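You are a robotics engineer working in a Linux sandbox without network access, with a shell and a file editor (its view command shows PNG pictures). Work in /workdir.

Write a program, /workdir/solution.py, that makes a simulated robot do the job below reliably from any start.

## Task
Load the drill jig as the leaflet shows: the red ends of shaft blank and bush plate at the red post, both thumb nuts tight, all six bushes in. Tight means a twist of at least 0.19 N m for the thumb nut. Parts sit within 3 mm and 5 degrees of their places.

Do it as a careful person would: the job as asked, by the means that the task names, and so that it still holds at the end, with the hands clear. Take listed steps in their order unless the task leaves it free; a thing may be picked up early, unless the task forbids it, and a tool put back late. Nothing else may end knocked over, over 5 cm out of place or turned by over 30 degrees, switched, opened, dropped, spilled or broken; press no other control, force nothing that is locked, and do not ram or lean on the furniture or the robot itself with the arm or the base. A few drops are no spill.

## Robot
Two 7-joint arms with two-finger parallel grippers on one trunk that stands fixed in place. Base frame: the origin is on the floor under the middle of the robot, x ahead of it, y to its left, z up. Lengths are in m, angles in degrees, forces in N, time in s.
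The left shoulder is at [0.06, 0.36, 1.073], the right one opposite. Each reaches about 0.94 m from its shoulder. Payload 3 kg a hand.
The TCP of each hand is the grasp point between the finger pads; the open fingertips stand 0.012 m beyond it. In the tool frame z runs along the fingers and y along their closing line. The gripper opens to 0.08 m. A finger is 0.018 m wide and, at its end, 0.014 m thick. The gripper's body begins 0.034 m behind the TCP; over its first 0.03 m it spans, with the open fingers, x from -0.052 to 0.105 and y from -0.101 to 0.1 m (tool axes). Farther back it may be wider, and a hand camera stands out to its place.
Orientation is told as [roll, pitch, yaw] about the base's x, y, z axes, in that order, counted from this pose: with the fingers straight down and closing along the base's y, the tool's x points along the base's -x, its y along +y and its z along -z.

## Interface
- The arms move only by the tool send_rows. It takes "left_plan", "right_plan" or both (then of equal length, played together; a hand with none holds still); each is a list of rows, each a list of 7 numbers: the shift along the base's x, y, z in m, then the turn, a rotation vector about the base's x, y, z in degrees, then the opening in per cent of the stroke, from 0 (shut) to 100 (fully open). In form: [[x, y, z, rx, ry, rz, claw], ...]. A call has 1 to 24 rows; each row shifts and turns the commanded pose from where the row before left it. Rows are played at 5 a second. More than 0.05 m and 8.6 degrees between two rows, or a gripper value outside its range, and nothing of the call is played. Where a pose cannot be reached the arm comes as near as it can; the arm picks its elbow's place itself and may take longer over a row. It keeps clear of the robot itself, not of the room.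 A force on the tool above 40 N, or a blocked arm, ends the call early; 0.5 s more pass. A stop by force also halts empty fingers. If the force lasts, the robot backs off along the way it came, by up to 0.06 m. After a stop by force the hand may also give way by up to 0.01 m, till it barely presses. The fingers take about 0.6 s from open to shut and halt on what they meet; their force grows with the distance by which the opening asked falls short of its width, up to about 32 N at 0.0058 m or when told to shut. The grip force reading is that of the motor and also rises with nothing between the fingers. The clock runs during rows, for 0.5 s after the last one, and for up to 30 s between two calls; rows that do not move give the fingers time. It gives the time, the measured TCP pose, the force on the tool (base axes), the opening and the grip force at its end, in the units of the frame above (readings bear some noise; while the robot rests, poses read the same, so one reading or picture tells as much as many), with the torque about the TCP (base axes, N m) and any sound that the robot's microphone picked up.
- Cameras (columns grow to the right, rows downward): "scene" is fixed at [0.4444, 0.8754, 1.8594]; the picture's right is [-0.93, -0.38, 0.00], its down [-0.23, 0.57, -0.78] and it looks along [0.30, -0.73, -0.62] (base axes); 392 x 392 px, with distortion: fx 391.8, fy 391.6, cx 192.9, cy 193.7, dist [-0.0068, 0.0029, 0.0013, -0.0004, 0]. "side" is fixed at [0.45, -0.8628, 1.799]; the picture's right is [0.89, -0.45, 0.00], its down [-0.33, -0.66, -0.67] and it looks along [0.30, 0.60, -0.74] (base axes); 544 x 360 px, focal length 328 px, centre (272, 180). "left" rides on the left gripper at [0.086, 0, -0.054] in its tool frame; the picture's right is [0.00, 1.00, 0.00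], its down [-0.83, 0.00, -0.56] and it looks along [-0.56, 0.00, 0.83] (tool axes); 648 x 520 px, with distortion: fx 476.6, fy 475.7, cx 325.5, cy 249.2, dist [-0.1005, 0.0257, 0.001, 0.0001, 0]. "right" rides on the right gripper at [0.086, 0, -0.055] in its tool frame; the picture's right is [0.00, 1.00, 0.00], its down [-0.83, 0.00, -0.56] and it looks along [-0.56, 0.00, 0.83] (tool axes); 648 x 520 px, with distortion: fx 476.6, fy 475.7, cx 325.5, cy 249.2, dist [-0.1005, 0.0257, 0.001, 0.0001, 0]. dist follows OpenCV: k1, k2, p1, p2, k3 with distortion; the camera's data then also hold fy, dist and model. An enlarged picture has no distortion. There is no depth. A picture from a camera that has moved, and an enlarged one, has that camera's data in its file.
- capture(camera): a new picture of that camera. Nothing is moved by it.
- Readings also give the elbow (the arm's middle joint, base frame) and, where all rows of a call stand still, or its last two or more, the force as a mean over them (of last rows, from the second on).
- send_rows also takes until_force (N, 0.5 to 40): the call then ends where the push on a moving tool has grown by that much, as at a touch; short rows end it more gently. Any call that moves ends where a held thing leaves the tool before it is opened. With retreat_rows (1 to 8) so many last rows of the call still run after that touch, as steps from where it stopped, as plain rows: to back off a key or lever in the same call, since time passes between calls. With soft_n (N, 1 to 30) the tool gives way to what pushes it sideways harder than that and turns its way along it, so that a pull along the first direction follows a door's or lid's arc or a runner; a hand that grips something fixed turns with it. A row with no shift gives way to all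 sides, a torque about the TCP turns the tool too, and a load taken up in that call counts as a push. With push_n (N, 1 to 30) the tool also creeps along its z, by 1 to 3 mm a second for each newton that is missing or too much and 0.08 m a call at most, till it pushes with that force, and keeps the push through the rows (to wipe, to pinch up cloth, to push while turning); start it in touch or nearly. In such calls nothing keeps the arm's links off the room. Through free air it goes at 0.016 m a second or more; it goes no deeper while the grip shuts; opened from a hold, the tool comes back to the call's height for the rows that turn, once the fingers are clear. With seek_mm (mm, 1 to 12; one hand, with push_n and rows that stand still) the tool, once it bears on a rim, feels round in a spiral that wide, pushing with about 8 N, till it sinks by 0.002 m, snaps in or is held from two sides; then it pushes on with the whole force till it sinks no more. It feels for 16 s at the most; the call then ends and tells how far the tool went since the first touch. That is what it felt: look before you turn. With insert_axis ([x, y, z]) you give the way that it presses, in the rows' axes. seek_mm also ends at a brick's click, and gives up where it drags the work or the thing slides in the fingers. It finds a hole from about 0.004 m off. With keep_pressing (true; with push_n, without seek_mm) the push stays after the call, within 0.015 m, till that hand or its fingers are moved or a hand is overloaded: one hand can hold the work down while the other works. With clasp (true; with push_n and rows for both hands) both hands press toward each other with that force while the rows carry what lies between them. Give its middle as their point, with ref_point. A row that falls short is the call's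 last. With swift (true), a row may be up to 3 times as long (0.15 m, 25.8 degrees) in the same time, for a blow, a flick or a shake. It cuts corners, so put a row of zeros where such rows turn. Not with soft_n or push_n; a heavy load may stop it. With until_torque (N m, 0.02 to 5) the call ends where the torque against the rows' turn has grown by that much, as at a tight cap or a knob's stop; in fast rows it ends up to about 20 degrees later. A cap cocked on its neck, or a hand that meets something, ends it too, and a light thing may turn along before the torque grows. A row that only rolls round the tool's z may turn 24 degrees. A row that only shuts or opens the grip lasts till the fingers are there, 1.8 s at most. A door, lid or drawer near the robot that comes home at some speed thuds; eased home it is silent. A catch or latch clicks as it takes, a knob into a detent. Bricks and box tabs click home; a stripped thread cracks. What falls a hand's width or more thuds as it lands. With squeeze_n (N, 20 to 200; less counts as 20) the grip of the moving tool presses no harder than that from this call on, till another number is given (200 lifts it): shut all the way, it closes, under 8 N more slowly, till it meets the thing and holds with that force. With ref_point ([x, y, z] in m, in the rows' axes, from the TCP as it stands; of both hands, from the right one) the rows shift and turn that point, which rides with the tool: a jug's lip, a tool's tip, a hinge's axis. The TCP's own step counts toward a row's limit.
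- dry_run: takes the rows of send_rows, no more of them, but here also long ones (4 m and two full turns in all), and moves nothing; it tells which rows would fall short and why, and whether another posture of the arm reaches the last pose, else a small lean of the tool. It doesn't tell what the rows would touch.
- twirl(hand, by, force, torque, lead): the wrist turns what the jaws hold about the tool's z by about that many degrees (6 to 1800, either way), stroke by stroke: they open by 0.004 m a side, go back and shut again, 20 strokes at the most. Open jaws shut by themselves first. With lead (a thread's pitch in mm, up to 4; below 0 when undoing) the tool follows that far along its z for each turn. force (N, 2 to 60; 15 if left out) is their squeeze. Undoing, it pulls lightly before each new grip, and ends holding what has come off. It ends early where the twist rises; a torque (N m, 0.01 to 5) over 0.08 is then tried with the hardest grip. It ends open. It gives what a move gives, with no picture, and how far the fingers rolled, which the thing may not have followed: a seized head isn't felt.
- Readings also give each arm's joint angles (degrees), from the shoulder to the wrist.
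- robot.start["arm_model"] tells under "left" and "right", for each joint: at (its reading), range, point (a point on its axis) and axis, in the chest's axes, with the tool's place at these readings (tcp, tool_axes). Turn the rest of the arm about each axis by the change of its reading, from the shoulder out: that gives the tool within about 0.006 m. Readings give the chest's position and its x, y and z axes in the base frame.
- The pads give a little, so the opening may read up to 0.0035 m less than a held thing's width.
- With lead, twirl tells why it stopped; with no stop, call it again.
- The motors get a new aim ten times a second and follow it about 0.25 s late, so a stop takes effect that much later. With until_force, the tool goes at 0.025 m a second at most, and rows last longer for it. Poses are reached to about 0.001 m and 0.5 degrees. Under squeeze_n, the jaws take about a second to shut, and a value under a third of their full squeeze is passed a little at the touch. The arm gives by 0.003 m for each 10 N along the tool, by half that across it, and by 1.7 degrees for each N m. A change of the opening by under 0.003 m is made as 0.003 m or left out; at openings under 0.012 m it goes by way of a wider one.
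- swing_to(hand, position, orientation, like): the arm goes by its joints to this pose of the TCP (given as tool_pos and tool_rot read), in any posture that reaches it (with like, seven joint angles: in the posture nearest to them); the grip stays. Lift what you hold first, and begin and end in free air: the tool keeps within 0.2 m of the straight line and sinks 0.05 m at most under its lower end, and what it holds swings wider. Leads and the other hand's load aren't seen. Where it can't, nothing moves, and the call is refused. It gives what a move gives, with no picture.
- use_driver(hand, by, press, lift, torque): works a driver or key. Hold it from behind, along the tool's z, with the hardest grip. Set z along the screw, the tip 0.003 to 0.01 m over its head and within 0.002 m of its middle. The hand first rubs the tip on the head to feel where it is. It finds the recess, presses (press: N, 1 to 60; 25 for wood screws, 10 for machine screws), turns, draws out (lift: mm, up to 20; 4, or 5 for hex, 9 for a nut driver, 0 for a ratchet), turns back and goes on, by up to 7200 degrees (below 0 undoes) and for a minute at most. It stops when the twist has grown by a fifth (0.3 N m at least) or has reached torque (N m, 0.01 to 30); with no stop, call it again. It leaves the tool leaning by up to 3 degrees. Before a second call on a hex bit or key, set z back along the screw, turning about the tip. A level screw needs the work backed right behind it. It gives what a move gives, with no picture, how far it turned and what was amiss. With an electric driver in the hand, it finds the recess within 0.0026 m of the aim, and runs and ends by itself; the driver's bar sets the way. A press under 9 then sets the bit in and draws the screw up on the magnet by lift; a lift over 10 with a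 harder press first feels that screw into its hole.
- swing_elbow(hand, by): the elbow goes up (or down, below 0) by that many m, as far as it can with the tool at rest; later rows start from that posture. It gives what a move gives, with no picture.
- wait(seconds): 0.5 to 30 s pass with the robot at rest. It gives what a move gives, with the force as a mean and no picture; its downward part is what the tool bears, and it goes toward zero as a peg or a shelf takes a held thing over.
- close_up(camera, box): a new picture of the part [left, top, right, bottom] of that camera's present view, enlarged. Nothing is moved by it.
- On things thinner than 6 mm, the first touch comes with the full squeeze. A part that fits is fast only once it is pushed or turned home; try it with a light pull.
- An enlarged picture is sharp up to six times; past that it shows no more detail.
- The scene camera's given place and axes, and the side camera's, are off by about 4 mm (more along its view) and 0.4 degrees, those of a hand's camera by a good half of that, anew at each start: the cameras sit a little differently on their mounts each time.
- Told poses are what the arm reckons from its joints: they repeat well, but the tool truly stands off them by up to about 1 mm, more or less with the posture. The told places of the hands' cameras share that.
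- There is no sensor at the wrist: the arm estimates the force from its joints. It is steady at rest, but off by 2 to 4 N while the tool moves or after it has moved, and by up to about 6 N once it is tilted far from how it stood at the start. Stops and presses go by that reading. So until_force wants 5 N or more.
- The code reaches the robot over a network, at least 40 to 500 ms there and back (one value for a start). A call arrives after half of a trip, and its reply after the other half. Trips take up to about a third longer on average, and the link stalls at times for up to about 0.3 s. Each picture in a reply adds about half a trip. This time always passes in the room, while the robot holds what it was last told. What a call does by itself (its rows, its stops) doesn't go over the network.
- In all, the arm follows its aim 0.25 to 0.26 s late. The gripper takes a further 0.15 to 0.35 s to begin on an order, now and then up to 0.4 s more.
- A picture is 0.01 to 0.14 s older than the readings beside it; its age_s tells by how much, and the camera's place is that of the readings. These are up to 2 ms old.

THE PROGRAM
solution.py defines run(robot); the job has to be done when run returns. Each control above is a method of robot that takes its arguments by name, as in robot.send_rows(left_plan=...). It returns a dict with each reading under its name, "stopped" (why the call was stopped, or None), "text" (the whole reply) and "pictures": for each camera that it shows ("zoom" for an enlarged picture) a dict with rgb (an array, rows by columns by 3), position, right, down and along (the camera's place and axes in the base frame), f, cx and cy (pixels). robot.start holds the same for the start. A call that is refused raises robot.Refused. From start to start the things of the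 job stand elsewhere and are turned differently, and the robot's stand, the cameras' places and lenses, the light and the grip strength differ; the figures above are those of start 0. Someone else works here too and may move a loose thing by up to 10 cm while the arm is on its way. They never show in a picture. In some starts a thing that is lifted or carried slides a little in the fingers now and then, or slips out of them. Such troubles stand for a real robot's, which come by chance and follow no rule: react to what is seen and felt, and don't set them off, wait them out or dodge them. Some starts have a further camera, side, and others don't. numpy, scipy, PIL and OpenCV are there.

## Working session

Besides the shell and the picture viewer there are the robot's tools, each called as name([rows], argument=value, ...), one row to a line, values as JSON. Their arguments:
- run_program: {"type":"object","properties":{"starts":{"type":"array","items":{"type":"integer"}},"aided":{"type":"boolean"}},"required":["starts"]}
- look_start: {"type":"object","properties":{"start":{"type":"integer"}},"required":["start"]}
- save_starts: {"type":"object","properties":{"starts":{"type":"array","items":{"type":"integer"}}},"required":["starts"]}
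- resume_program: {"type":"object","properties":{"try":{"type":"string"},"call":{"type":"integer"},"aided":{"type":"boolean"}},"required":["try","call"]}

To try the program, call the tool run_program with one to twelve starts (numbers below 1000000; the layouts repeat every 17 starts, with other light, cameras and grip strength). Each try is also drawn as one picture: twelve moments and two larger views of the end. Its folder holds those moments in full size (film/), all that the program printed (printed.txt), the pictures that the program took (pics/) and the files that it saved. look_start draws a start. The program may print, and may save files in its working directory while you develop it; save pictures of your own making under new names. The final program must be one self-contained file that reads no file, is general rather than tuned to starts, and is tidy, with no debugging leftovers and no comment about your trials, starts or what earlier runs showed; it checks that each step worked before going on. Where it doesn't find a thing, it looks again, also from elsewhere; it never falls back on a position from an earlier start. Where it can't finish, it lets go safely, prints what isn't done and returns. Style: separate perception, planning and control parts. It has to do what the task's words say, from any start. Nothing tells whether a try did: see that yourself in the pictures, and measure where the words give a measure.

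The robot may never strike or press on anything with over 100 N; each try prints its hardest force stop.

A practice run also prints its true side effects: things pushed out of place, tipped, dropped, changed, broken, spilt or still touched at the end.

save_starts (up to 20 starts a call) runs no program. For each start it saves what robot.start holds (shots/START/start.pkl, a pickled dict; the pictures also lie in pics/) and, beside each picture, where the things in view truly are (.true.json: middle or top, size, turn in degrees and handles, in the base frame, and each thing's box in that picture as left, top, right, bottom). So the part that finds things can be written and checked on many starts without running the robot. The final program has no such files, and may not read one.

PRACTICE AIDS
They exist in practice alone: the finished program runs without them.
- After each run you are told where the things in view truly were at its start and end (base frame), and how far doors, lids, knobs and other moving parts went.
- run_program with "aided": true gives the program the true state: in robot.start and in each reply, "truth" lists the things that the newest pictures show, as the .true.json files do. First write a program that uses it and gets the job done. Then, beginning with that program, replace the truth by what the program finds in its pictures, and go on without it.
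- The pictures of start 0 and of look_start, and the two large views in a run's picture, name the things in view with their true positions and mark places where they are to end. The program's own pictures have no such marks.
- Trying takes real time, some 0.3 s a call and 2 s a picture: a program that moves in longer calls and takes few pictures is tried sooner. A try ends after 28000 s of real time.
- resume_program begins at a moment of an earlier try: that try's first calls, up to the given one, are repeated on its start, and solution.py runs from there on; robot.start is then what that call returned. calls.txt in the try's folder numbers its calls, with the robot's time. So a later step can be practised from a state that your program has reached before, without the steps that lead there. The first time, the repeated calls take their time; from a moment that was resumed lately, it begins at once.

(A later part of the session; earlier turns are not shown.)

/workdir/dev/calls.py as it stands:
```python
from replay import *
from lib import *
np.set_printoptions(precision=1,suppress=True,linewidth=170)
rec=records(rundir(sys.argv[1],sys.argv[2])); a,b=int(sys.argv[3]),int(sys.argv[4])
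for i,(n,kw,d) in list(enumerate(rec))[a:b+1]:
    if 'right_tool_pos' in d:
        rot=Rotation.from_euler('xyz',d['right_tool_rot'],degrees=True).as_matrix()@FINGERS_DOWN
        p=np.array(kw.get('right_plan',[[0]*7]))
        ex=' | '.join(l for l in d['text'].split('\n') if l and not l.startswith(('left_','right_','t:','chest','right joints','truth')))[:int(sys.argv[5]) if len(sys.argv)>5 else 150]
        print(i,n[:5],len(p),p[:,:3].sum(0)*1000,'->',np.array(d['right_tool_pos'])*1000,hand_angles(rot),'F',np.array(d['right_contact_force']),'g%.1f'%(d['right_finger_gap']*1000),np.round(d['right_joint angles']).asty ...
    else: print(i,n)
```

run_program(starts=[1,3,4,7,8,13,14,15], aided=true)

```text
start 1: the program ran to its end; ended at 1910 s after 713 calls; force stops 0; side effects: none; picture: runs/019_start1/film.png
truly, at the start (base frame, m): vee block middle [0.664, -0.514, 0.815], turned -128.0 degrees; vee block middle [0.766, -0.529, 0.815], turned -3.0 degrees; shaft blank middle [0.574, -0.28, 0.819], turned 90.0 degrees; bush plate middle [0.63, -0.269, 0.806], turned 92.0 degrees; drill bush middle [0.67, 0.003, 0.81], turned 127.0 degrees; drill bush middle [0.608, -0.04, 0.81], turned -65.0 degrees; drill bush middle [0.689, -0.107, 0.807], turned 98.0 degrees; drill bush middle [0.761, -0.093, 0.81], turned 46.0 degrees; drill bush middle [0.781, 0.015, 0.81], turned 13.0 degrees; drill bush middle [0.775, -0.041, 0.81], turned -138.0 degrees; thumb nut middle [0.541, -0.022, 0.807], turned 35.0 degrees; thumb nut middle [0.54, -0.498, 0.807], turned 178.0 degrees; green plug middle [0.563, 0.071, 0.806], turned -180.0 degrees; red plug middle [0.594, 0.076, 0.806], turned 0.0 degrees; blue plug middle [0.621, 0.071, 0.806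], turned -180.0 degrees; yellow plug middle [0.65, 0.076, 0.806], turned -180.0 degrees
truly, at the end (base frame, m): vee block middle [0.722, -0.334, 0.825], turned -90.0 degrees; vee block middle [0.722, -0.218, 0.825], turned -90.0 degrees; shaft blank middle [0.722, -0.28, 0.838], turned -90.0 degrees; bush plate middle [0.722, -0.28, 0.849], turned -90.0 degrees; drill bush middle [0.67, 0.003, 0.81], turned 127.0 degrees; drill bush middle [0.608, -0.04, 0.81], turned -65.0 degrees; drill bush middle [0.689, -0.107, 0.807], turned 98.0 degrees; drill bush middle [0.761, -0.093, 0.81], turned 46.0 degrees; drill bush middle [0.781, 0.015, 0.81], turned 13.0 degrees; drill bush middle [0.775, -0.041, 0.81], turned -138.0 degrees; thumb nut middle [0.722, -0.146, 0.862], turned 1.0 degrees; thumb nut middle [0.722, -0.414, 0.862], turned 150.0 degrees; power key of the roller stand middle [0.842, -0.46, 0.821], slid to -0.0 (shut 0.0, open 0.002); idle roller middle [0.871, -0.46, 0.85], turned to 0.0 degrees (shut 0.0, open 360.0); driven roller middle [0.899, -0.46, 0.85], turned to 0.0 degrees (shut 0.0, open 360.0)
truly, parts that move: idle roller turns from 0 (shut) to 360 (open) degrees: 0 at the start, 0 to 0 on the way, 0 at the end; power key of the roller stand slides from 0 (shut) to 2 (open) mm: -0 at the start, -0 to -0 on the way, -0 at the end; driven roller turns from 0 (shut) to 360 (open) degrees: 0 at the start, 0 to 0 on the way, 0 at the end
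[115 p43] vee block: the vee block slipped out of the fingers
[127 p48] vee block: the vee block is no longer there
[165 p58] vee block: the vee block doesn't sit in its place
[225 p70] bush plate: the bush plate slipped out of the fingers
[422 p84] thumb nut: the nut isn't tight
[497 p115] thumb nut: the hand has no room at the thumb nut
[502 p117] thumb nut: the hand has no room at the thumb nut
[507 p119] thumb nut: the hand has no room at the thumb nut
[614 p169] thumb nut: no thumb nut is to be seen
[649 p184] thumb nut: the hand has no room at the thumb nut
[692 p203] thumb nut: the hand has no room at the thumb nut
[697 p205] thumb nut: the hand has no room at the thumb nut
[702 p207] thumb nut: the hand has no room at the thumb nut
[707 p209] thumb nut: the hand has no room at the thumb nut
[713 p211] Not done: 1 x thumb nut, 6 x drill bush

start 3: the program ran to its end; ended at 1287 s after 525 calls; force stops 0; side effects: none; picture: runs/019_start3/film.png
truly, at the start (base frame, m): vee block middle [0.733, -0.267, 0.815], turned -25.0 degrees; vee block middle [0.586, -0.53, 0.815], turned 135.0 degrees; shaft blank middle [0.524, -0.28, 0.819], turned 90.0 degrees; bush plate middle [0.577, -0.278, 0.806], turned -88.0 degrees; drill bush middle [0.584, -0.04, 0.815], turned -90.0 degrees; drill bush middle [0.584, -0.076, 0.815], turned -90.0 degrees; drill bush middle [0.744, 0.007, 0.81], turned -125.0 degrees; drill bush middle [0.695, -0.034, 0.808], turned -93.0 degrees; drill bush middle [0.702, -0.106, 0.808], turned -8.0 degrees; drill bush middle [0.634, 0.03, 0.81], turned 32.0 degrees; thumb nut middle [0.51, 0.007, 0.807], turned 46.0 degrees; thumb nut middle [0.497, -0.481, 0.807], turned -141.0 degrees; power key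 of the roller stand middle [0.792, -0.46, 0.821], slid to -0.0 (shut 0.0, open 0.002); idle roller middle [0.822, -0.46, 0.85], turned to 0.0 degrees (shut 0.0, open 360.0); green plug middle [0.513, 0.071, 0.806], turned -180.0 degrees; driven roller middle [0.848, -0.46, 0.85], turned to 0.0 degrees (shut 0.0, open 360.0)
truly, at the end (base frame, m): vee block middle [0.672, -0.334, 0.825], turned -90.0 degrees; vee block middle [0.672, -0.218, 0.825], turned 90.0 degrees; shaft blank middle [0.672, -0.28, 0.838], turned -90.0 degrees; bush plate middle [0.672, -0.28, 0.849], turned -90.0 degrees; drill bush middle [0.673, -0.313, 0.855], turned -100.0 degrees; drill bush middle [0.672, -0.231, 0.855], turned -90.0 degrees; drill bush middle [0.672, -0.352, 0.855], turned -25.0 degrees; drill bush middle [0.672, -0.204, 0.855], turned -121.0 degrees; drill bush middle [0.672, -0.258, 0.855], turned 109.0 degrees; drill bush middle [0.672, -0.285, 0.855], turned 32.0 degrees; thumb nut middle [0.672, -0.146, 0.862], turned 16.0 degrees; thumb nut middle [0.672, -0.414, 0.862], turned -173.0 degrees; idle roller middle [0.822, -0.46, 0.85], turned to 0.0 degrees (shut 0.0, open 360.0); driven roller middle [0.848, -0.46, 0.85], turned to 0.0 degrees (shut 0.0, open 360.0); reject crate middle [0.87, -0.14, 0.837], turned -90.0 degrees
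truly, parts that move: power key of the roller stand slides from 0 (shut) to 2 (open) mm: -0 at the start, -0 to -0 on the way, -0 at the end; idle roller turns from 0 (shut) to 360 (open) degrees: 0 at the start, 0 to 0 on the way, 0 at the end; driven roller turns from 0 (shut) to 360 (open) degrees: 0 at the start, 0 to 0 on the way, 0 at the end; right bench drawer slides from 0 (shut) to 340 (open) mm: 0 at the start, 0 to 0 on the way, 0 at the end
solution.py:1816: UserWarning: Gimbal lock detected. Setting third angle to zero since it is not possible to uniquely determine all angles.
  m = after(r, *a, **k)
[525 p97] The jig is loaded.

start 4: the program ran to its end; ended at 504 s after 256 calls; force stops 0; side effects: none; picture: runs/019_start4/film.png
truly, at the start (base frame, m): vee block middle [0.746, -0.367, 0.815], turned -52.0 degrees; vee block middle [0.624, -0.418, 0.815], turned -16.0 degrees; shaft blank middle [0.524, -0.23, 0.819], turned 90.0 degrees; bush plate middle [0.566, -0.21, 0.806], turned -88.0 degrees; drill bush middle [0.592, 0.044, 0.808], turned 0.0 degrees; drill bush middle [0.584, -0.026, 0.815], turned -90.0 degrees; drill bush middle [0.738, 0.0, 0.81], turned 12.0 degrees; drill bush middle [0.622, -0.062, 0.807], turned 61.0 degrees; drill bush middle [0.521, -0.002, 0.81], turned 52.0 degrees; drill bush middle [0.679, 0.11, 0.81], turned -44.0 degrees; thumb nut middle [0.504, -0.056, 0.807], turned -77.0 degrees; thumb nut middle [0.57, -0.401, 0.807], turned -113.0 degrees; blue plug middle [0.571, 0.121, 0.806], turned 180.0 degrees; red plug middle [0.544, 0.126, 0.806], turned 0.0 degrees; yellow plug middle [0.6, 0.126, 0.806], turned 180.0 degrees; green plug middle [0.513, 0.121, 0.806],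 turned 180.0 degrees
truly, at the end (base frame, m): vee block middle [0.672, -0.168, 0.825], turned -90.0 degrees; vee block middle [0.672, -0.284, 0.825], turned -90.0 degrees; shaft blank middle [0.672, -0.229, 0.838], turned -90.0 degrees; bush plate middle [0.567, -0.21, 0.806], turned -88.0 degrees; drill bush middle [0.592, 0.044, 0.808], turned 0.0 degrees; drill bush middle [0.584, -0.026, 0.815], turned -90.0 degrees; drill bush middle [0.738, 0.0, 0.81], turned 12.0 degrees; drill bush middle [0.62, -0.059, 0.81], turned 79.0 degrees; drill bush middle [0.521, -0.002, 0.81], turned 52.0 degrees; drill bush middle [0.679, 0.11, 0.81], turned -44.0 degrees; thumb nut middle [0.504, -0.056, 0.807], turned -77.0 degrees; thumb nut middle [0.57, -0.401, 0.807], turned -113.0 degrees; blue plug middle [0.571, 0.121, 0.806], turned 180.0 degrees; green plug middle [0.513, 0.121, 0.806], turned 180.0 degrees; red plug middle [0.544, 0.126, 0.806], turned 0.0 degrees; yellow plug middle [0.6, 0.126, 0.806], turned 180.0 degrees
truly, parts that move: power key of the roller stand slides from 0 (shut) to 2 (open) mm: -0 at the start, -0 to -0 on the way, -0 at the end; idle roller turns from 0 (shut) to 360 (open) degrees: 0 at the start, 0 to 0 on the way, 0 at the end; driven roller turns from 0 (shut) to 360 (open) degrees: 0 at the start, 0 to 0 on the way, 0 at the end
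[95 p38] drill bush: the drill bush slipped out of the fingers
[174 p54] bush plate: the bush plate slipped out of the fingers
[214 p71] bush plate: the hand has no room at the bush plate
[219 p73] bush plate: the hand has no room at the bush plate
[224 p75] bush plate: the hand has no room at the bush plate
[229 p77] bush plate: the hand has no room at the bush plate
[235 p79] bush plate: the hand has no room at the bush plate
[240 p81] bush plate: the hand has no room at the bush plate
[245 p83] bush plate: the hand has no room at the bush plate
[250 p85] bush plate: the hand has no room at the bush plate
[256 p87] Not done: 1 x bush plate, 2 x thumb nut, 6 x drill bush

start 7: the program ran to its end; ended at 1080 s after 410 calls; force stops 0; side effects: none; picture: runs/019_start7/film.png
truly, at the start (base frame, m): vee block middle [0.724, -0.485, 0.815], turned -48.0 degrees; vee block middle [0.573, -0.493, 0.815], turned 161.0 degrees; shaft blank middle [0.524, -0.23, 0.819], turned 90.0 degrees; bush plate middle [0.583, -0.208, 0.806], turned -102.0 degrees; drill bush middle [0.65, -0.062, 0.81], turned 0.0 degrees; drill bush middle [0.513, 0.024, 0.81], turned -6.0 degrees; drill bush middle [0.734, -0.054, 0.81], turned -77.0 degrees; drill bush middle [0.649, 0.114, 0.81], turned -38.0 degrees; drill bush middle [0.732, -0.008, 0.81], turned 23.0 degrees; drill bush middle [0.715, 0.056, 0.81], turned -47.0 degrees; thumb nut middle [0.512, -0.025, 0.807], turned -93.0 degrees; thumb nut middle [0.521, -0.405, 0.807], turned 98.0 degrees; power key of the roller stand middle [0.792, -0.41, 0.821], slid to -0.0 (shut 0.0, open 0.002); idle roller middle [0.822, -0.41, 0.85], turned to 0.0 degrees (shut 0.0, open 360.0); dial arm middle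 [0.838, 0.566, 0.925], turned to -0.0 degrees (shut 0.0, open 100.0); dial plunger middle [0.825, 0.57, 0.874], slid to -0.0 (shut 0.0, open 0.008)
truly, at the end (base frame, m): vee block middle [0.672, -0.284, 0.825], turned -90.0 degrees; vee block middle [0.672, -0.168, 0.825], turned 90.0 degrees; shaft blank middle [0.672, -0.229, 0.838], turned -90.0 degrees; bush plate middle [0.672, -0.23, 0.849], turned -90.0 degrees; drill bush middle [0.671, -0.183, 0.855], turned 0.0 degrees; drill bush middle [0.672, -0.209, 0.855], turned -6.0 degrees; drill bush middle [0.672, -0.303, 0.855], turned 24.0 degrees; drill bush middle [0.671, -0.236, 0.855], turned 172.0 degrees; drill bush middle [0.672, -0.264, 0.855], turned 123.0 degrees; drill bush middle [0.671, -0.156, 0.855], turned -46.0 degrees; thumb nut middle [0.672, -0.096, 0.862], turned -119.0 degrees; thumb nut middle [0.672, -0.364, 0.862], turned 75.0 degrees; idle roller middle [0.822, -0.41, 0.85], turned to 0.0 degrees (shut 0.0, open 360.0); power key of the roller stand middle [0.792, -0.41, 0.821], slid to -0.0 (shut 0.0, open 0.002); driven roller middle [0.848, -0.41, 0.85], turned to 0.0 degrees (shut 0.0, open 360.0); reject crate middle [0.87, -0.09, 0.837], turned -90.0 degrees
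truly, parts that move: power key of the roller stand slides from 0 (shut) to 2 (open) mm: -0 at the start, -0 to -0 on the way, -0 at the end; idle roller turns from 0 (shut) to 360 (open) degrees: 0 at the start, 0 to 0 on the way, 0 at the end; dial arm turns from 0 (shut) to 100 (open) degrees: -0 at the start, -0 to -0 on the way, -0 at the end; dial plunger slides from 0 (shut) to 8 (open) mm: -0 at the start, -0 to -0 on the way, -0 at the end; driven roller turns from 0 (shut) to 360 (open) degrees: 0 at the start, 0 to 0 on the way, 0 at the end; right bench drawer slides from 0 (shut) to 340 (open) mm: 0 at the start, 0 to 0 on the way, 0 at the end
[410 p86] The jig is loaded.

start 8: the program ran to its end; ended at 1085 s after 431 calls; force stops 0; side effects: none; picture: runs/019_start8/film.png
truly, at the start (base frame, m): vee block middle [0.487, -0.525, 0.815], turned -9.0 degrees; vee block middle [0.633, -0.508, 0.815], turned 151.0 degrees; shaft blank middle [0.474, -0.28, 0.819], turned 90.0 degrees; bush plate middle [0.548, -0.263, 0.806], turned -90.0 degrees; drill bush middle [0.543, -0.009, 0.81], turned 25.0 degrees; drill bush middle [0.686, -0.058, 0.81], turned -26.0 degrees; drill bush middle [0.632, -0.108, 0.81], turned 8.0 degrees; drill bush middle [0.597, -0.111, 0.81], turned 140.0 degrees; drill bush middle [0.643, -0.024, 0.81], turned 168.0 degrees; drill bush middle [0.669, -0.097, 0.81], turned -38.0 degrees; thumb nut middle [0.474, -0.021, 0.807], turned 136.0 degrees; thumb nut middle [0.492, -0.463, 0.807], turned -87.0 degrees; green plug middle [0.463, 0.071, 0.806], turned -180.0 degrees; power key of the roller stand middle [0.742, -0.46, 0.821], slid to -0.0 (shut 0.0, open 0.002); idle roller middle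 [0.772, -0.46, 0.85], turned to 0.0 degrees (shut 0.0, open 360.0); red plug middle [0.494, 0.076, 0.806], turned 0.0 degrees
truly, at the end (base frame, m): vee block middle [0.622, -0.218, 0.825], turned -90.0 degrees; vee block middle [0.622, -0.334, 0.825], turned 90.0 degrees; shaft blank middle [0.622, -0.28, 0.838], turned -90.0 degrees; bush plate middle [0.622, -0.28, 0.849], turned -90.0 degrees; drill bush middle [0.622, -0.314, 0.855], turned -135.0 degrees; drill bush middle [0.622, -0.206, 0.855], turned 84.0 degrees; drill bush middle [0.623, -0.287, 0.855], turned 78.0 degrees; drill bush middle [0.623, -0.259, 0.855], turned 140.0 degrees; drill bush middle [0.623, -0.352, 0.855], turned -151.0 degrees; drill bush middle [0.622, -0.232, 0.855], turned -138.0 degrees; thumb nut middle [0.622, -0.146, 0.862], turned 109.0 degrees; thumb nut middle [0.622, -0.414, 0.862], turned -115.0 degrees; idle roller middle [0.772, -0.46, 0.85], turned to 0.0 degrees (shut 0.0, open 360.0); power key of the roller stand middle [0.742, -0.46, 0.821], slid to -0.0 (shut 0.0, open 0.002); driven roller middle [0.798, -0.46, 0.85], turned to 0.0 degrees (shut 0.0, open 360.0); reject crate middle [0.82, -0.14, 0.837], turned -90.0 degrees
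truly, parts that move: power key of the roller stand slides from 0 (shut) to 2 (open) mm: -0 at the start, -0 to -0 on the way, -0 at the end; idle roller turns from 0 (shut) to 360 (open) degrees: 0 at the start, 0 to 0 on the way, 0 at the end; driven roller turns from 0 (shut) to 360 (open) degrees: 0 at the start, 0 to 0 on the way, 0 at the end; right bench drawer slides from 0 (shut) to 340 (open) mm: 0 at the start, 0 to 0 on the way, 0 at the end
[431 p89] The jig is loaded.

start 13: the program ran to its end; ended at 1887 s after 663 calls; force stops 0; side effects: none; picture: runs/019_start13/film.png
truly, at the start (base frame, m): vee block middle [0.676, -0.546, 0.815], turned -93.0 degrees; vee block middle [0.634, -0.487, 0.815], turned -29.0 degrees; shaft blank middle [0.474, -0.28, 0.819], turned 90.0 degrees; bush plate middle [0.543, -0.3, 0.806], turned -96.0 degrees; drill bush middle [0.659, 0.06, 0.81], turned 104.0 degrees; drill bush middle [0.568, -0.015, 0.81], turned 115.0 degrees; drill bush middle [0.589, -0.112, 0.81], turned -16.0 degrees; drill bush middle [0.661, -0.031, 0.81], turned 145.0 degrees; drill bush middle [0.692, -0.103, 0.81], turned 17.0 degrees; drill bush middle [0.64, -0.077, 0.807], turned -155.0 degrees; thumb nut middle [0.475, -0.005, 0.807], turned -113.0 degrees; thumb nut middle [0.515, -0.538, 0.807], turned 138.0 degrees; yellow plug middle [0.55, 0.076, 0.806], turned -180.0 degrees; blue plug middle [0.521, 0.071, 0.806], turned -180.0 degrees; red plug middle [0.494, 0.076, 0.806], turned 0.0 degrees; green plug middle [0.463, 0.071, 0.806], turned -180.0 degrees
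truly, at the end (base frame, m): vee block middle [0.622, -0.334, 0.825], turned -90.0 degrees; vee block middle [0.622, -0.218, 0.825], turned -90.0 degrees; bush plate middle [0.622, -0.28, 0.849], turned -90.0 degrees; drill bush middle [0.543, -0.204, 0.81], turned -15.0 degrees; drill bush middle [0.622, -0.26, 0.855], turned -44.0 degrees; drill bush middle [0.622, -0.232, 0.855], turned -26.0 degrees; drill bush middle [0.622, -0.286, 0.855], turned -145.0 degrees; drill bush middle [0.623, -0.314, 0.855], turned 117.0 degrees; drill bush middle [0.622, -0.205, 0.855], turned 117.0 degrees; thumb nut middle [0.622, -0.146, 0.862], turned -127.0 degrees; thumb nut middle [0.622, -0.414, 0.862], turned 111.0 degrees; blue plug middle [0.521, 0.071, 0.806], turned -180.0 degrees; green plug middle [0.463, 0.071, 0.806], turned -180.0 degrees; red plug middle [0.494, 0.076, 0.806], turned 0.0 degrees; yellow plug middle [0.55, 0.076, 0.806], turned -180.0 degrees; reject crate middle [0.82, -0.14, 0.837], turned -90.0 degrees
truly, parts that move: idle roller turns from 0 (shut) to 360 (open) degrees: 0 at the start, 0 to 0 on the way, 0 at the end; power key of the roller stand slides from 0 (shut) to 2 (open) mm: -0 at the start, -0 to -0 on the way, -0 at the end; driven roller turns from 0 (shut) to 360 (open) degrees: 0 at the start, 0 to 0 on the way, 0 at the end
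[109 p42] vee block: the vee block slipped out of the fingers
[443 p101] drill bush: the fingers didn't close on the drill bush
[551 p131] drill bush: the drill bush has slid too far in the fingers
solution.py:1816: UserWarning: Gimbal lock detected. Setting third angle to zero since it is not possible to uniquely determine all angles.
  m = after(r, *a, **k)
[573 p135] drill bush: the drill bush slipped out of the fingers
[609 p152] drill bush: the hand has no room at the drill bush
[615 p154] drill bush: the hand has no room at the drill bush
[621 p156] drill bush: the hand has no room at the drill bush
[626 p158] drill bush: the hand has no room at the drill bush
[631 p160] drill bush: the hand has no room at the drill bush
[636 p162] drill bush: the hand has no room at the drill bush
[641 p164] drill bush: the hand has no room at the drill bush
[647 p166] drill bush: the hand has no room at the drill bush
[652 p168] drill bush: the hand has no room at the drill bush
[657 p170] drill bush: the hand has no room at the drill bush
[663 p172] Not done: 1 x drill bush

start 14: the program ran to its end; ended at 1482 s after 514 calls; force stops 0; side effects: none; picture: runs/019_start14/film.png
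truly, at the start (base frame, m): vee block middle [0.54, -0.519, 0.815], turned -83.0 degrees; vee block middle [0.683, -0.546, 0.815], turned 143.0 degrees; shaft blank middle [0.474, -0.28, 0.819], turned 90.0 degrees; bush plate middle [0.538, -0.28, 0.806], turned -88.0 degrees; drill bush middle [0.577, 0.018, 0.81], turned 141.0 degrees; drill bush middle [0.532, -0.115, 0.808], turned -177.0 degrees; drill bush middle [0.452, -0.001, 0.81], turned 65.0 degrees; drill bush middle [0.622, -0.105, 0.808], turned 179.0 degrees; drill bush middle [0.661, -0.017, 0.81], turned 109.0 degrees; drill bush middle [0.658, 0.029, 0.81], turned 35.0 degrees; thumb nut middle [0.472, -0.068, 0.807], turned 42.0 degrees; thumb nut middle [0.476, -0.448, 0.807], turned -67.0 degrees; green plug middle [0.463, 0.071, 0.806], turned -180.0 degrees; red plug middle [0.494, 0.076, 0.806], turned 0.0 degrees; blue plug middle [0.521, 0.071, 0.806], turned -180.0 degrees; yellow plug middle [0.55, 0.076, 0.806], turned -180.0 degrees
truly, at the end (base frame, m): vee block middle [0.622, -0.334, 0.825], turned -90.0 degrees; vee block middle [0.622, -0.218, 0.825], turned 90.0 degrees; shaft blank middle [0.622, -0.28, 0.838], turned -90.0 degrees; bush plate middle [0.622, -0.28, 0.849], turned -90.0 degrees; drill bush middle [0.622, -0.351, 0.855], turned 141.0 degrees; drill bush middle [0.622, -0.205, 0.855], turned 119.0 degrees; drill bush middle [0.622, -0.232, 0.855], turned 85.0 degrees; drill bush middle [0.622, -0.259, 0.855], turned -2.0 degrees; drill bush middle [0.622, -0.313, 0.855], turned 99.0 degrees; drill bush middle [0.622, -0.286, 0.855], turned -25.0 degrees; thumb nut middle [0.622, -0.146, 0.862], turned 10.0 degrees; thumb nut middle [0.622, -0.414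, 0.862], turned -95.0 degrees; idle roller middle [0.772, -0.46, 0.85], turned to 0.0 degrees (shut 0.0, open 360.0); power key of the roller stand middle [0.742, -0.46, 0.821], slid to -0.0 (shut 0.0, open 0.002); driven roller middle [0.798, -0.46, 0.85], turned to 0.0 degrees (shut 0.0, open 360.0); reject crate middle [0.82, -0.14, 0.837], turned -90.0 degrees
truly, parts that move: power key of the roller stand slides from 0 (shut) to 2 (open) mm: -0 at the start, -0 to -0 on the way, -0 at the end; idle roller turns from 0 (shut) to 360 (open) degrees: 0 at the start, 0 to 0 on the way, 0 at the end; driven roller turns from 0 (shut) to 360 (open) degrees: 0 at the start, 0 to 0 on the way, 0 at the end; right bench drawer slides from 0 (shut) to 340 (open) mm: 0 at the start, 0 to 0 on the way, 0 at the end; digital scale tare button slides from 0 (shut) to 2 (open) mm: -0 at the start, -0 to -0 on the way, -0 at the end
solution.py:1816: UserWarning: Gimbal lock detected. Setting third angle to zero since it is not possible to uniquely determine all angles.
  m = after(r, *a, **k)
[205 p64] bush plate: the bush plate is no longer there
[514 p115] The jig is loaded.

start 15: the program ran to its end; ended at 1669 s after 509 calls; force stops 0; side effects: none; picture: runs/019_start15/film.png
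truly, at the start (base frame, m): vee block middle [0.65, -0.472, 0.815], turned 71.0 degrees; vee block middle [0.531, -0.495, 0.815], turned -6.0 degrees; shaft blank middle [0.474, -0.28, 0.819], turned 90.0 degrees; bush plate middle [0.536, -0.301, 0.806], turned -91.0 degrees; drill bush middle [0.583, -0.122, 0.81], turned 151.0 degrees; drill bush middle [0.503, -0.082, 0.81], turned 38.0 degrees; drill bush middle [0.661, 0.053, 0.81], turned -76.0 degrees; drill bush middle [0.51, 0.021, 0.81], turned 60.0 degrees; drill bush middle [0.667, 0.013, 0.81], turned -84.0 degrees; drill bush middle [0.595, 0.035, 0.81], turned -87.0 degrees; thumb nut middle [0.45, -0.071, 0.807], turned -8.0 degrees; thumb nut middle [0.466, -0.543, 0.807], turned 150.0 degrees; yellow plug middle [0.55, 0.076, 0.806], turned -180.0 degrees; blue plug middle [0.521, 0.071, 0.806], turned -180.0 degrees; red plug middle [0.494, 0.076, 0.806], turned 0.0 degrees; green plug middle [0.463, 0.071, 0.806], turned -180.0 degrees
truly, at the end (base frame, m): vee block middle [0.622, -0.334, 0.825], turned 90.0 degrees; vee block middle [0.622, -0.218, 0.825], turned -90.0 degrees; shaft blank middle [0.622, -0.279, 0.838], turned -90.0 degrees; bush plate middle [0.622, -0.28, 0.849], turned -90.0 degrees; drill bush middle [0.622, -0.314, 0.855], turned 31.0 degrees; drill bush middle [0.622, -0.206, 0.855], turned 36.0 degrees; drill bush middle [0.634, 0.064, 0.808], turned -114.0 degrees; drill bush middle [0.622, -0.352, 0.855], turned 58.0 degrees; drill bush middle [0.622, -0.26, 0.855], turned -84.0 degrees; drill bush middle [0.622, -0.232, 0.855], turned -36.0 degrees; thumb nut middle [0.622, -0.414, 0.862], turned -41.0 degrees; thumb nut middle [0.622, -0.146, 0.862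], turned 118.0 degrees; yellow plug middle [0.55, 0.076, 0.806], turned -180.0 degrees; blue plug middle [0.521, 0.071, 0.806], turned -180.0 degrees; red plug middle [0.494, 0.076, 0.806], turned 0.0 degrees; reject crate middle [0.82, -0.14, 0.837], turned -90.0 degrees
truly, parts that move: idle roller turns from 0 (shut) to 360 (open) degrees: 0 at the start, 0 to 0 on the way, 0 at the end; power key of the roller stand slides from 0 (shut) to 2 (open) mm: -0 at the start, -0 to -0 on the way, -0 at the end; driven roller turns from 0 (shut) to 360 (open) degrees: 0 at the start, 0 to 0 on the way, 0 at the end; right bench drawer slides from 0 (shut) to 340 (open) mm: 0 at the start, 0 to 0 on the way, 0 at the end
[349 p73] drill bush: the fingers didn't close on the drill bush
[440 p102] drill bush: the hand has no room at the drill bush
[445 p104] drill bush: the hand has no room at the drill bush
[451 p106] drill bush: the hand has no room at the drill bush
[456 p108] drill bush: the hand has no room at the drill bush
[461 p110] drill bush: the hand has no room at the drill bush
[466 p112] drill bush: the hand has no room at the drill bush
[471 p114] drill bush: the hand has no room at the drill bush
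[476 p116] drill bush: the hand has no room at the drill bush
[482 p118] drill bush: the hand has no room at the drill bush
[487 p120] drill bush: the hand has no room at the drill bush
[492 p122] drill bush: the hand has no room at the drill bush
[498 p124] drill bush: the hand has no room at the drill bush
[503 p126] drill bush: the hand has no room at the drill bush
[509 p128] Not done: 1 x drill bush
```

```bash
cd /workdir/dev && tr() { awk -v a=$3 -v b=$4 '{n=substr($1,2)+0} n>=a&&n<=b' ../runs/0$1_start$2/trace.txt | cut -c1-${5:-200}; }; tr 19 1 100 170; python3 calls.py 19 1 112 117 200;  python3 calls.py 19 1 222 226 200; tr 19 1 225 232;  tr 19 1 330 425 160
```

```text
[101 p41 238s] is_seated True err [-0.9  0.2  0. ] tilt 0 yaw -90.0 
[101 p41 238s] PLAN vee block [ 765.7 -528.2  815.9] up 1.00 s0.99 err [-0.3  0.8  0.9] tilt 0 yaw -3.0 :: c10.7 g4.5 sw0 firm 1 seat -62 room4 sh0 pick [-93.   0.] place [180.   0.] tool [ 0. 32.]
[114 p43 263s] take gap 29.9 hold [ 0.5  0.  32.2] [-90.   -0.  179.8] joints [-6.9 45.7 -8.4 81.7  7.1 53.4 76.3] 
[115 p43 266s] send_rows {} stopped in row 8 : the held thing left the tool;  z 913.2
[115 p43 266s] ## vee block: the vee block slipped out of the fingers
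[121 p45 279s] recognise vee block guess [ 764.1 -514.9  896. ] -> vee block [ 765.9 -516.2  815.1] up 1.00 s0.63 err [-0.1  9.8  0.1] tilt 0 yaw -1.0 
[121 p45 279s] PLAN vee block [ 765.9 -516.2  815.1] up 1.00 s0.63 err [-0.1  9.8  0.1] tilt 0 yaw -1.0 :: c7.0 g1.3 sw0 firm 1 seat None room4 sh0 pick [-1.  0.] place [-90.   0.] tool [ 5. 26.]
[127 p48 295s] ## vee block: the vee block is no longer there
[132 p50 305s] recognise vee block guess [ 765.9 -516.2  815.1] -> vee block [ 766.4 -516.2  816.4] up 1.00 s0.52 err [0.4 9.8 1.4] tilt 0 yaw -1.0 
[132 p50 305s] PLAN vee block [ 766.4 -516.2  816.4] up 1.00 s0.52 err [0.4 9.8 1.4] tilt 0 yaw -1.0 :: c10.7 g4.5 sw0 firm 1 seat -62 room4 sh0 pick [89.  0.] place [-0.  0.] tool [ 0. 32.]
[149 p54 338s] take gap 29.7 hold [-0.5 -0.  33.4] [-90.    0.  179.6] joints [-27.6  46.8  19.6  82.2 -17.   54.1 -92.4] 
[152 p55 344s] fit_held vee block moved [1.4 0.1 5.5] [ 0.1 -4.4 -0.1] err [ 8.1  0.7 -5.2] tilt 0 yaw -90.0 
[152 p55 344s] correction [-0.2  0.2  0.1] yaw 0.04 
[158 p55 354s] insert off goal [ 0.6 -0.2 -0.5] F [-0.2  0.9 -1.4] 
[161 p56 357s] is_seated False err [ 4.5 -0.1 -2.8] tilt 12 yaw -90.0 
[165 p58 365s] is_seated False err [ 4.5 -0.1 -2.8] tilt 12 yaw -90.0 
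[165 p58 365s] ## vee block: the vee block doesn't sit in its place
[170 p60 375s] recognise vee block guess [ 722.  -218.2  824.8] -> vee block [ 720.5 -218.2  829.5] up 1.00 s0.57 err [ 3.5 -0.2  1.5] tilt 12 yaw -90.0 
[170 p60 375s] PLAN vee block [ 720.5 -218.2  829.5] up 1.00 s0.57 err [ 3.5 -0.2  1.5] tilt 12 yaw -90.0 :: c4.5 g4.5 sw0 firm 1 seat -62 room4 sh0 pick [180.   0.] place [180.   0.] tool [ 0. 32.]
112 close_up
113 send_ 3 [0. 0. 0.] -> [ 766.2 -528.8  833.4] [-93.4  -0.2  -0.3] F [-2.3 -1.   1.1] g29.9 [ -6  49 -10  81   9  51  75] 
114 send_ 6 [ 0.  0. 30.] -> [ 766.2 -528.8  863.3] [-93.4  -0.2  -0.3] F [ 1.1 -0.5 -1.9] g29.9 [-7 46 -8 82  7 53 76] 
115 send_ 17 [-13.6  94.8  49.4] -> [ 764.2 -515.2  913.2] [-81.3  -0.3  -0.1] F [-0.9  0.4  0. ] g0.0 [-7 40 -7 83  5 57 66] stopped in row 8 (right hand): the held thing left the tool; the commanded pose is now the measured one
116 send_ 6 [ 0.  0. 25.] -> [ 763.9 -514.7  938.2] [-81.3  -0.3  -0.1] F [-0.1 -1.9 -0.4] g0.0 [-7 38 -7 82  5 59 66] 
117 send_ 13 [-22.3  22.7  33.6] -> [ 742.  -492.9  971.9] [ 8.2 17.6  0.1] F [ 0.8 -0.5  0.3] g0.0 [-13  45   6  64  -9  88 -15] 
222 send_ 9 [  0.   0. -20.] -> [ 629.7 -268.6  815. ] [91.8  0.   0.1] F [-1.3 -0.3  2.3] g40.0 [  5  29   4 121  -4  31 -80] 
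223 capture
224 send_ 3 [0. 0. 0.] -> [ 629.6 -268.4  815.2] [91.9  0.2 -0.3] F [-1.4  0.3  1.1] g32.0 [  6  28   4 121  -4  30 -80] 
225 send_ 6 [ 0.  0. 30.] -> [ 629.6 -268.7  845.1] [91.8  0.3 -0.4] F [-0.7 -2.   2.4] g0.0 [  5  25   4 122  -4  33 -80] stopped in row 6 (right hand): the held thing left the tool; the commanded pose is now the measured one
226 send_ 6 [ 0.  0. 25.] -> [ 629.3 -268.7  870. ] [91.8  0.2 -0.4] F [ 0.2 -0.4  0. ] g0.0 [  5  22   4 122  -3  36 -80] 
[225 p70 482s] send_rows {} stopped in row 6 : the held thing left the tool;  z 845.1
[225 p70 482s] ## bush plate: the bush plate slipped out of the fingers
[230 p72 491s] recognise bush plate guess [ 629.7 -268.7  836.2] -> bush plate [ 629.3 -268.6  806.7] up 1.00 s0.97 err [0.3 0.4 0.7] tilt 0 yaw 92.0 
[230 p72 491s] PLAN bush plate [ 629.3 -268.6  806.7] up 1.00 s0.97 err [0.3 0.4 0.7] tilt 0 yaw 92.0 :: c3.7 g0.0 sw0 firm 1 seat 0 room4 sh0 pick [-88.   0.] place [90.  0.] tool [ 0.  14.5]
[333 p83 990s] twirl {'hand': 'right', 'by': 1500, 'force': 40, 'torque': 0.3, 'lead': 1.25} fingers rolled: 208.0 | strokes: 4 | stopped: the twist at the wris
[337 p83 1001s] twist (-100, 5) {} -> -100 gap 24.4 
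[342 p83 1011s] send_rows {'until_torque': 0.25} stopped in row 2 : the torque grew by the amount asked;  z 876.4
[342 p83 1011s] twist (-24, 2) {'until_torque': 0.25} -> -2 gap 24.8 
[350 p83 1024s] send_rows {'until_torque': 0.25} stopped in row 8 : the torque grew by the amount asked;  z 876.1
[350 p83 1024s] twist (-24, 2) {'until_torque': 0.25} -> -13 gap 24.2 
[351 p83 1026s] prove_tight False 
[352 p83 1038s] twirl {'hand': 'right', 'by': 1500, 'force': 40, 'torque': 0.3, 'lead': 1.25} fingers rolled: 1.0 | strokes: 2 | stopped: the twist at the wrist
[357 p83 1050s] twist (-100, 5) {} -> -100 gap 24.4 
[365 p83 1066s] send_rows {'until_torque': 0.25} stopped in row 9 : the torque grew by the amount asked;  z 876.8
[365 p83 1066s] twist (-24, 2) {'until_torque': 0.25} -> -14 gap 24.2 
[370 p83 1075s] send_rows {'until_torque': 0.25} stopped in row 9 : the torque grew by the amount asked;  z 877.0
[370 p83 1075s] twist (-24, 2) {'until_torque': 0.25} -> -16 gap 24.2 
[371 p83 1076s] prove_tight False 
[372 p83 1089s] twirl {'hand': 'right', 'by': 1500, 'force': 40, 'torque': 0.3, 'lead': 1.25} fingers rolled: 1.0 | strokes: 2 | stopped: the twist at the wrist
[376 p83 1099s] twist (-100, 5) {} -> -100 gap 24.4 
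[384 p83 1116s] send_rows {'until_torque': 0.25} stopped in row 11 : the torque grew by the amount asked;  z 876.8
[384 p83 1116s] twist (-24, 2) {'until_torque': 0.25} -> -19 gap 24.4 
[390 p83 1126s] send_rows {'until_torque': 0.25} stopped in row 3 : the torque grew by the amount asked;  z 876.9
[390 p83 1126s] twist (-24, 2) {'until_torque': 0.25} -> -4 gap 24.6 
[391 p83 1127s] prove_tight False 
[392 p83 1140s] twirl {'hand': 'right', 'by': 1500, 'force': 40, 'torque': 0.3, 'lead': 1.25} fingers rolled: 2.0 | strokes: 2 | stopped: the twist at the wrist
[400 p83 1155s] twist (-100, 5) {} -> -100 gap 24.6 
[408 p83 1172s] send_rows {'until_torque': 0.25} stopped in row 11 : the torque grew by the amount asked;  z 877.2
[408 p83 1172s] twist (-24, 2) {'until_torque': 0.25} -> -18 gap 24.2 
[416 p83 1186s] send_rows {'until_torque': 0.25} stopped in row 11 : the torque grew by the amount asked;  z 877.9
[416 p83 1186s] twist (-24, 2) {'until_torque': 0.25} -> -20 gap 24.4 
[417 p83 1188s] prove_tight False 
[422 p84 1194s] is_seated True err [0.2 0.6 0.6] tilt 0 yaw 1.0 
[422 p84 1194s] ## thumb nut: the nut isn't tight
```

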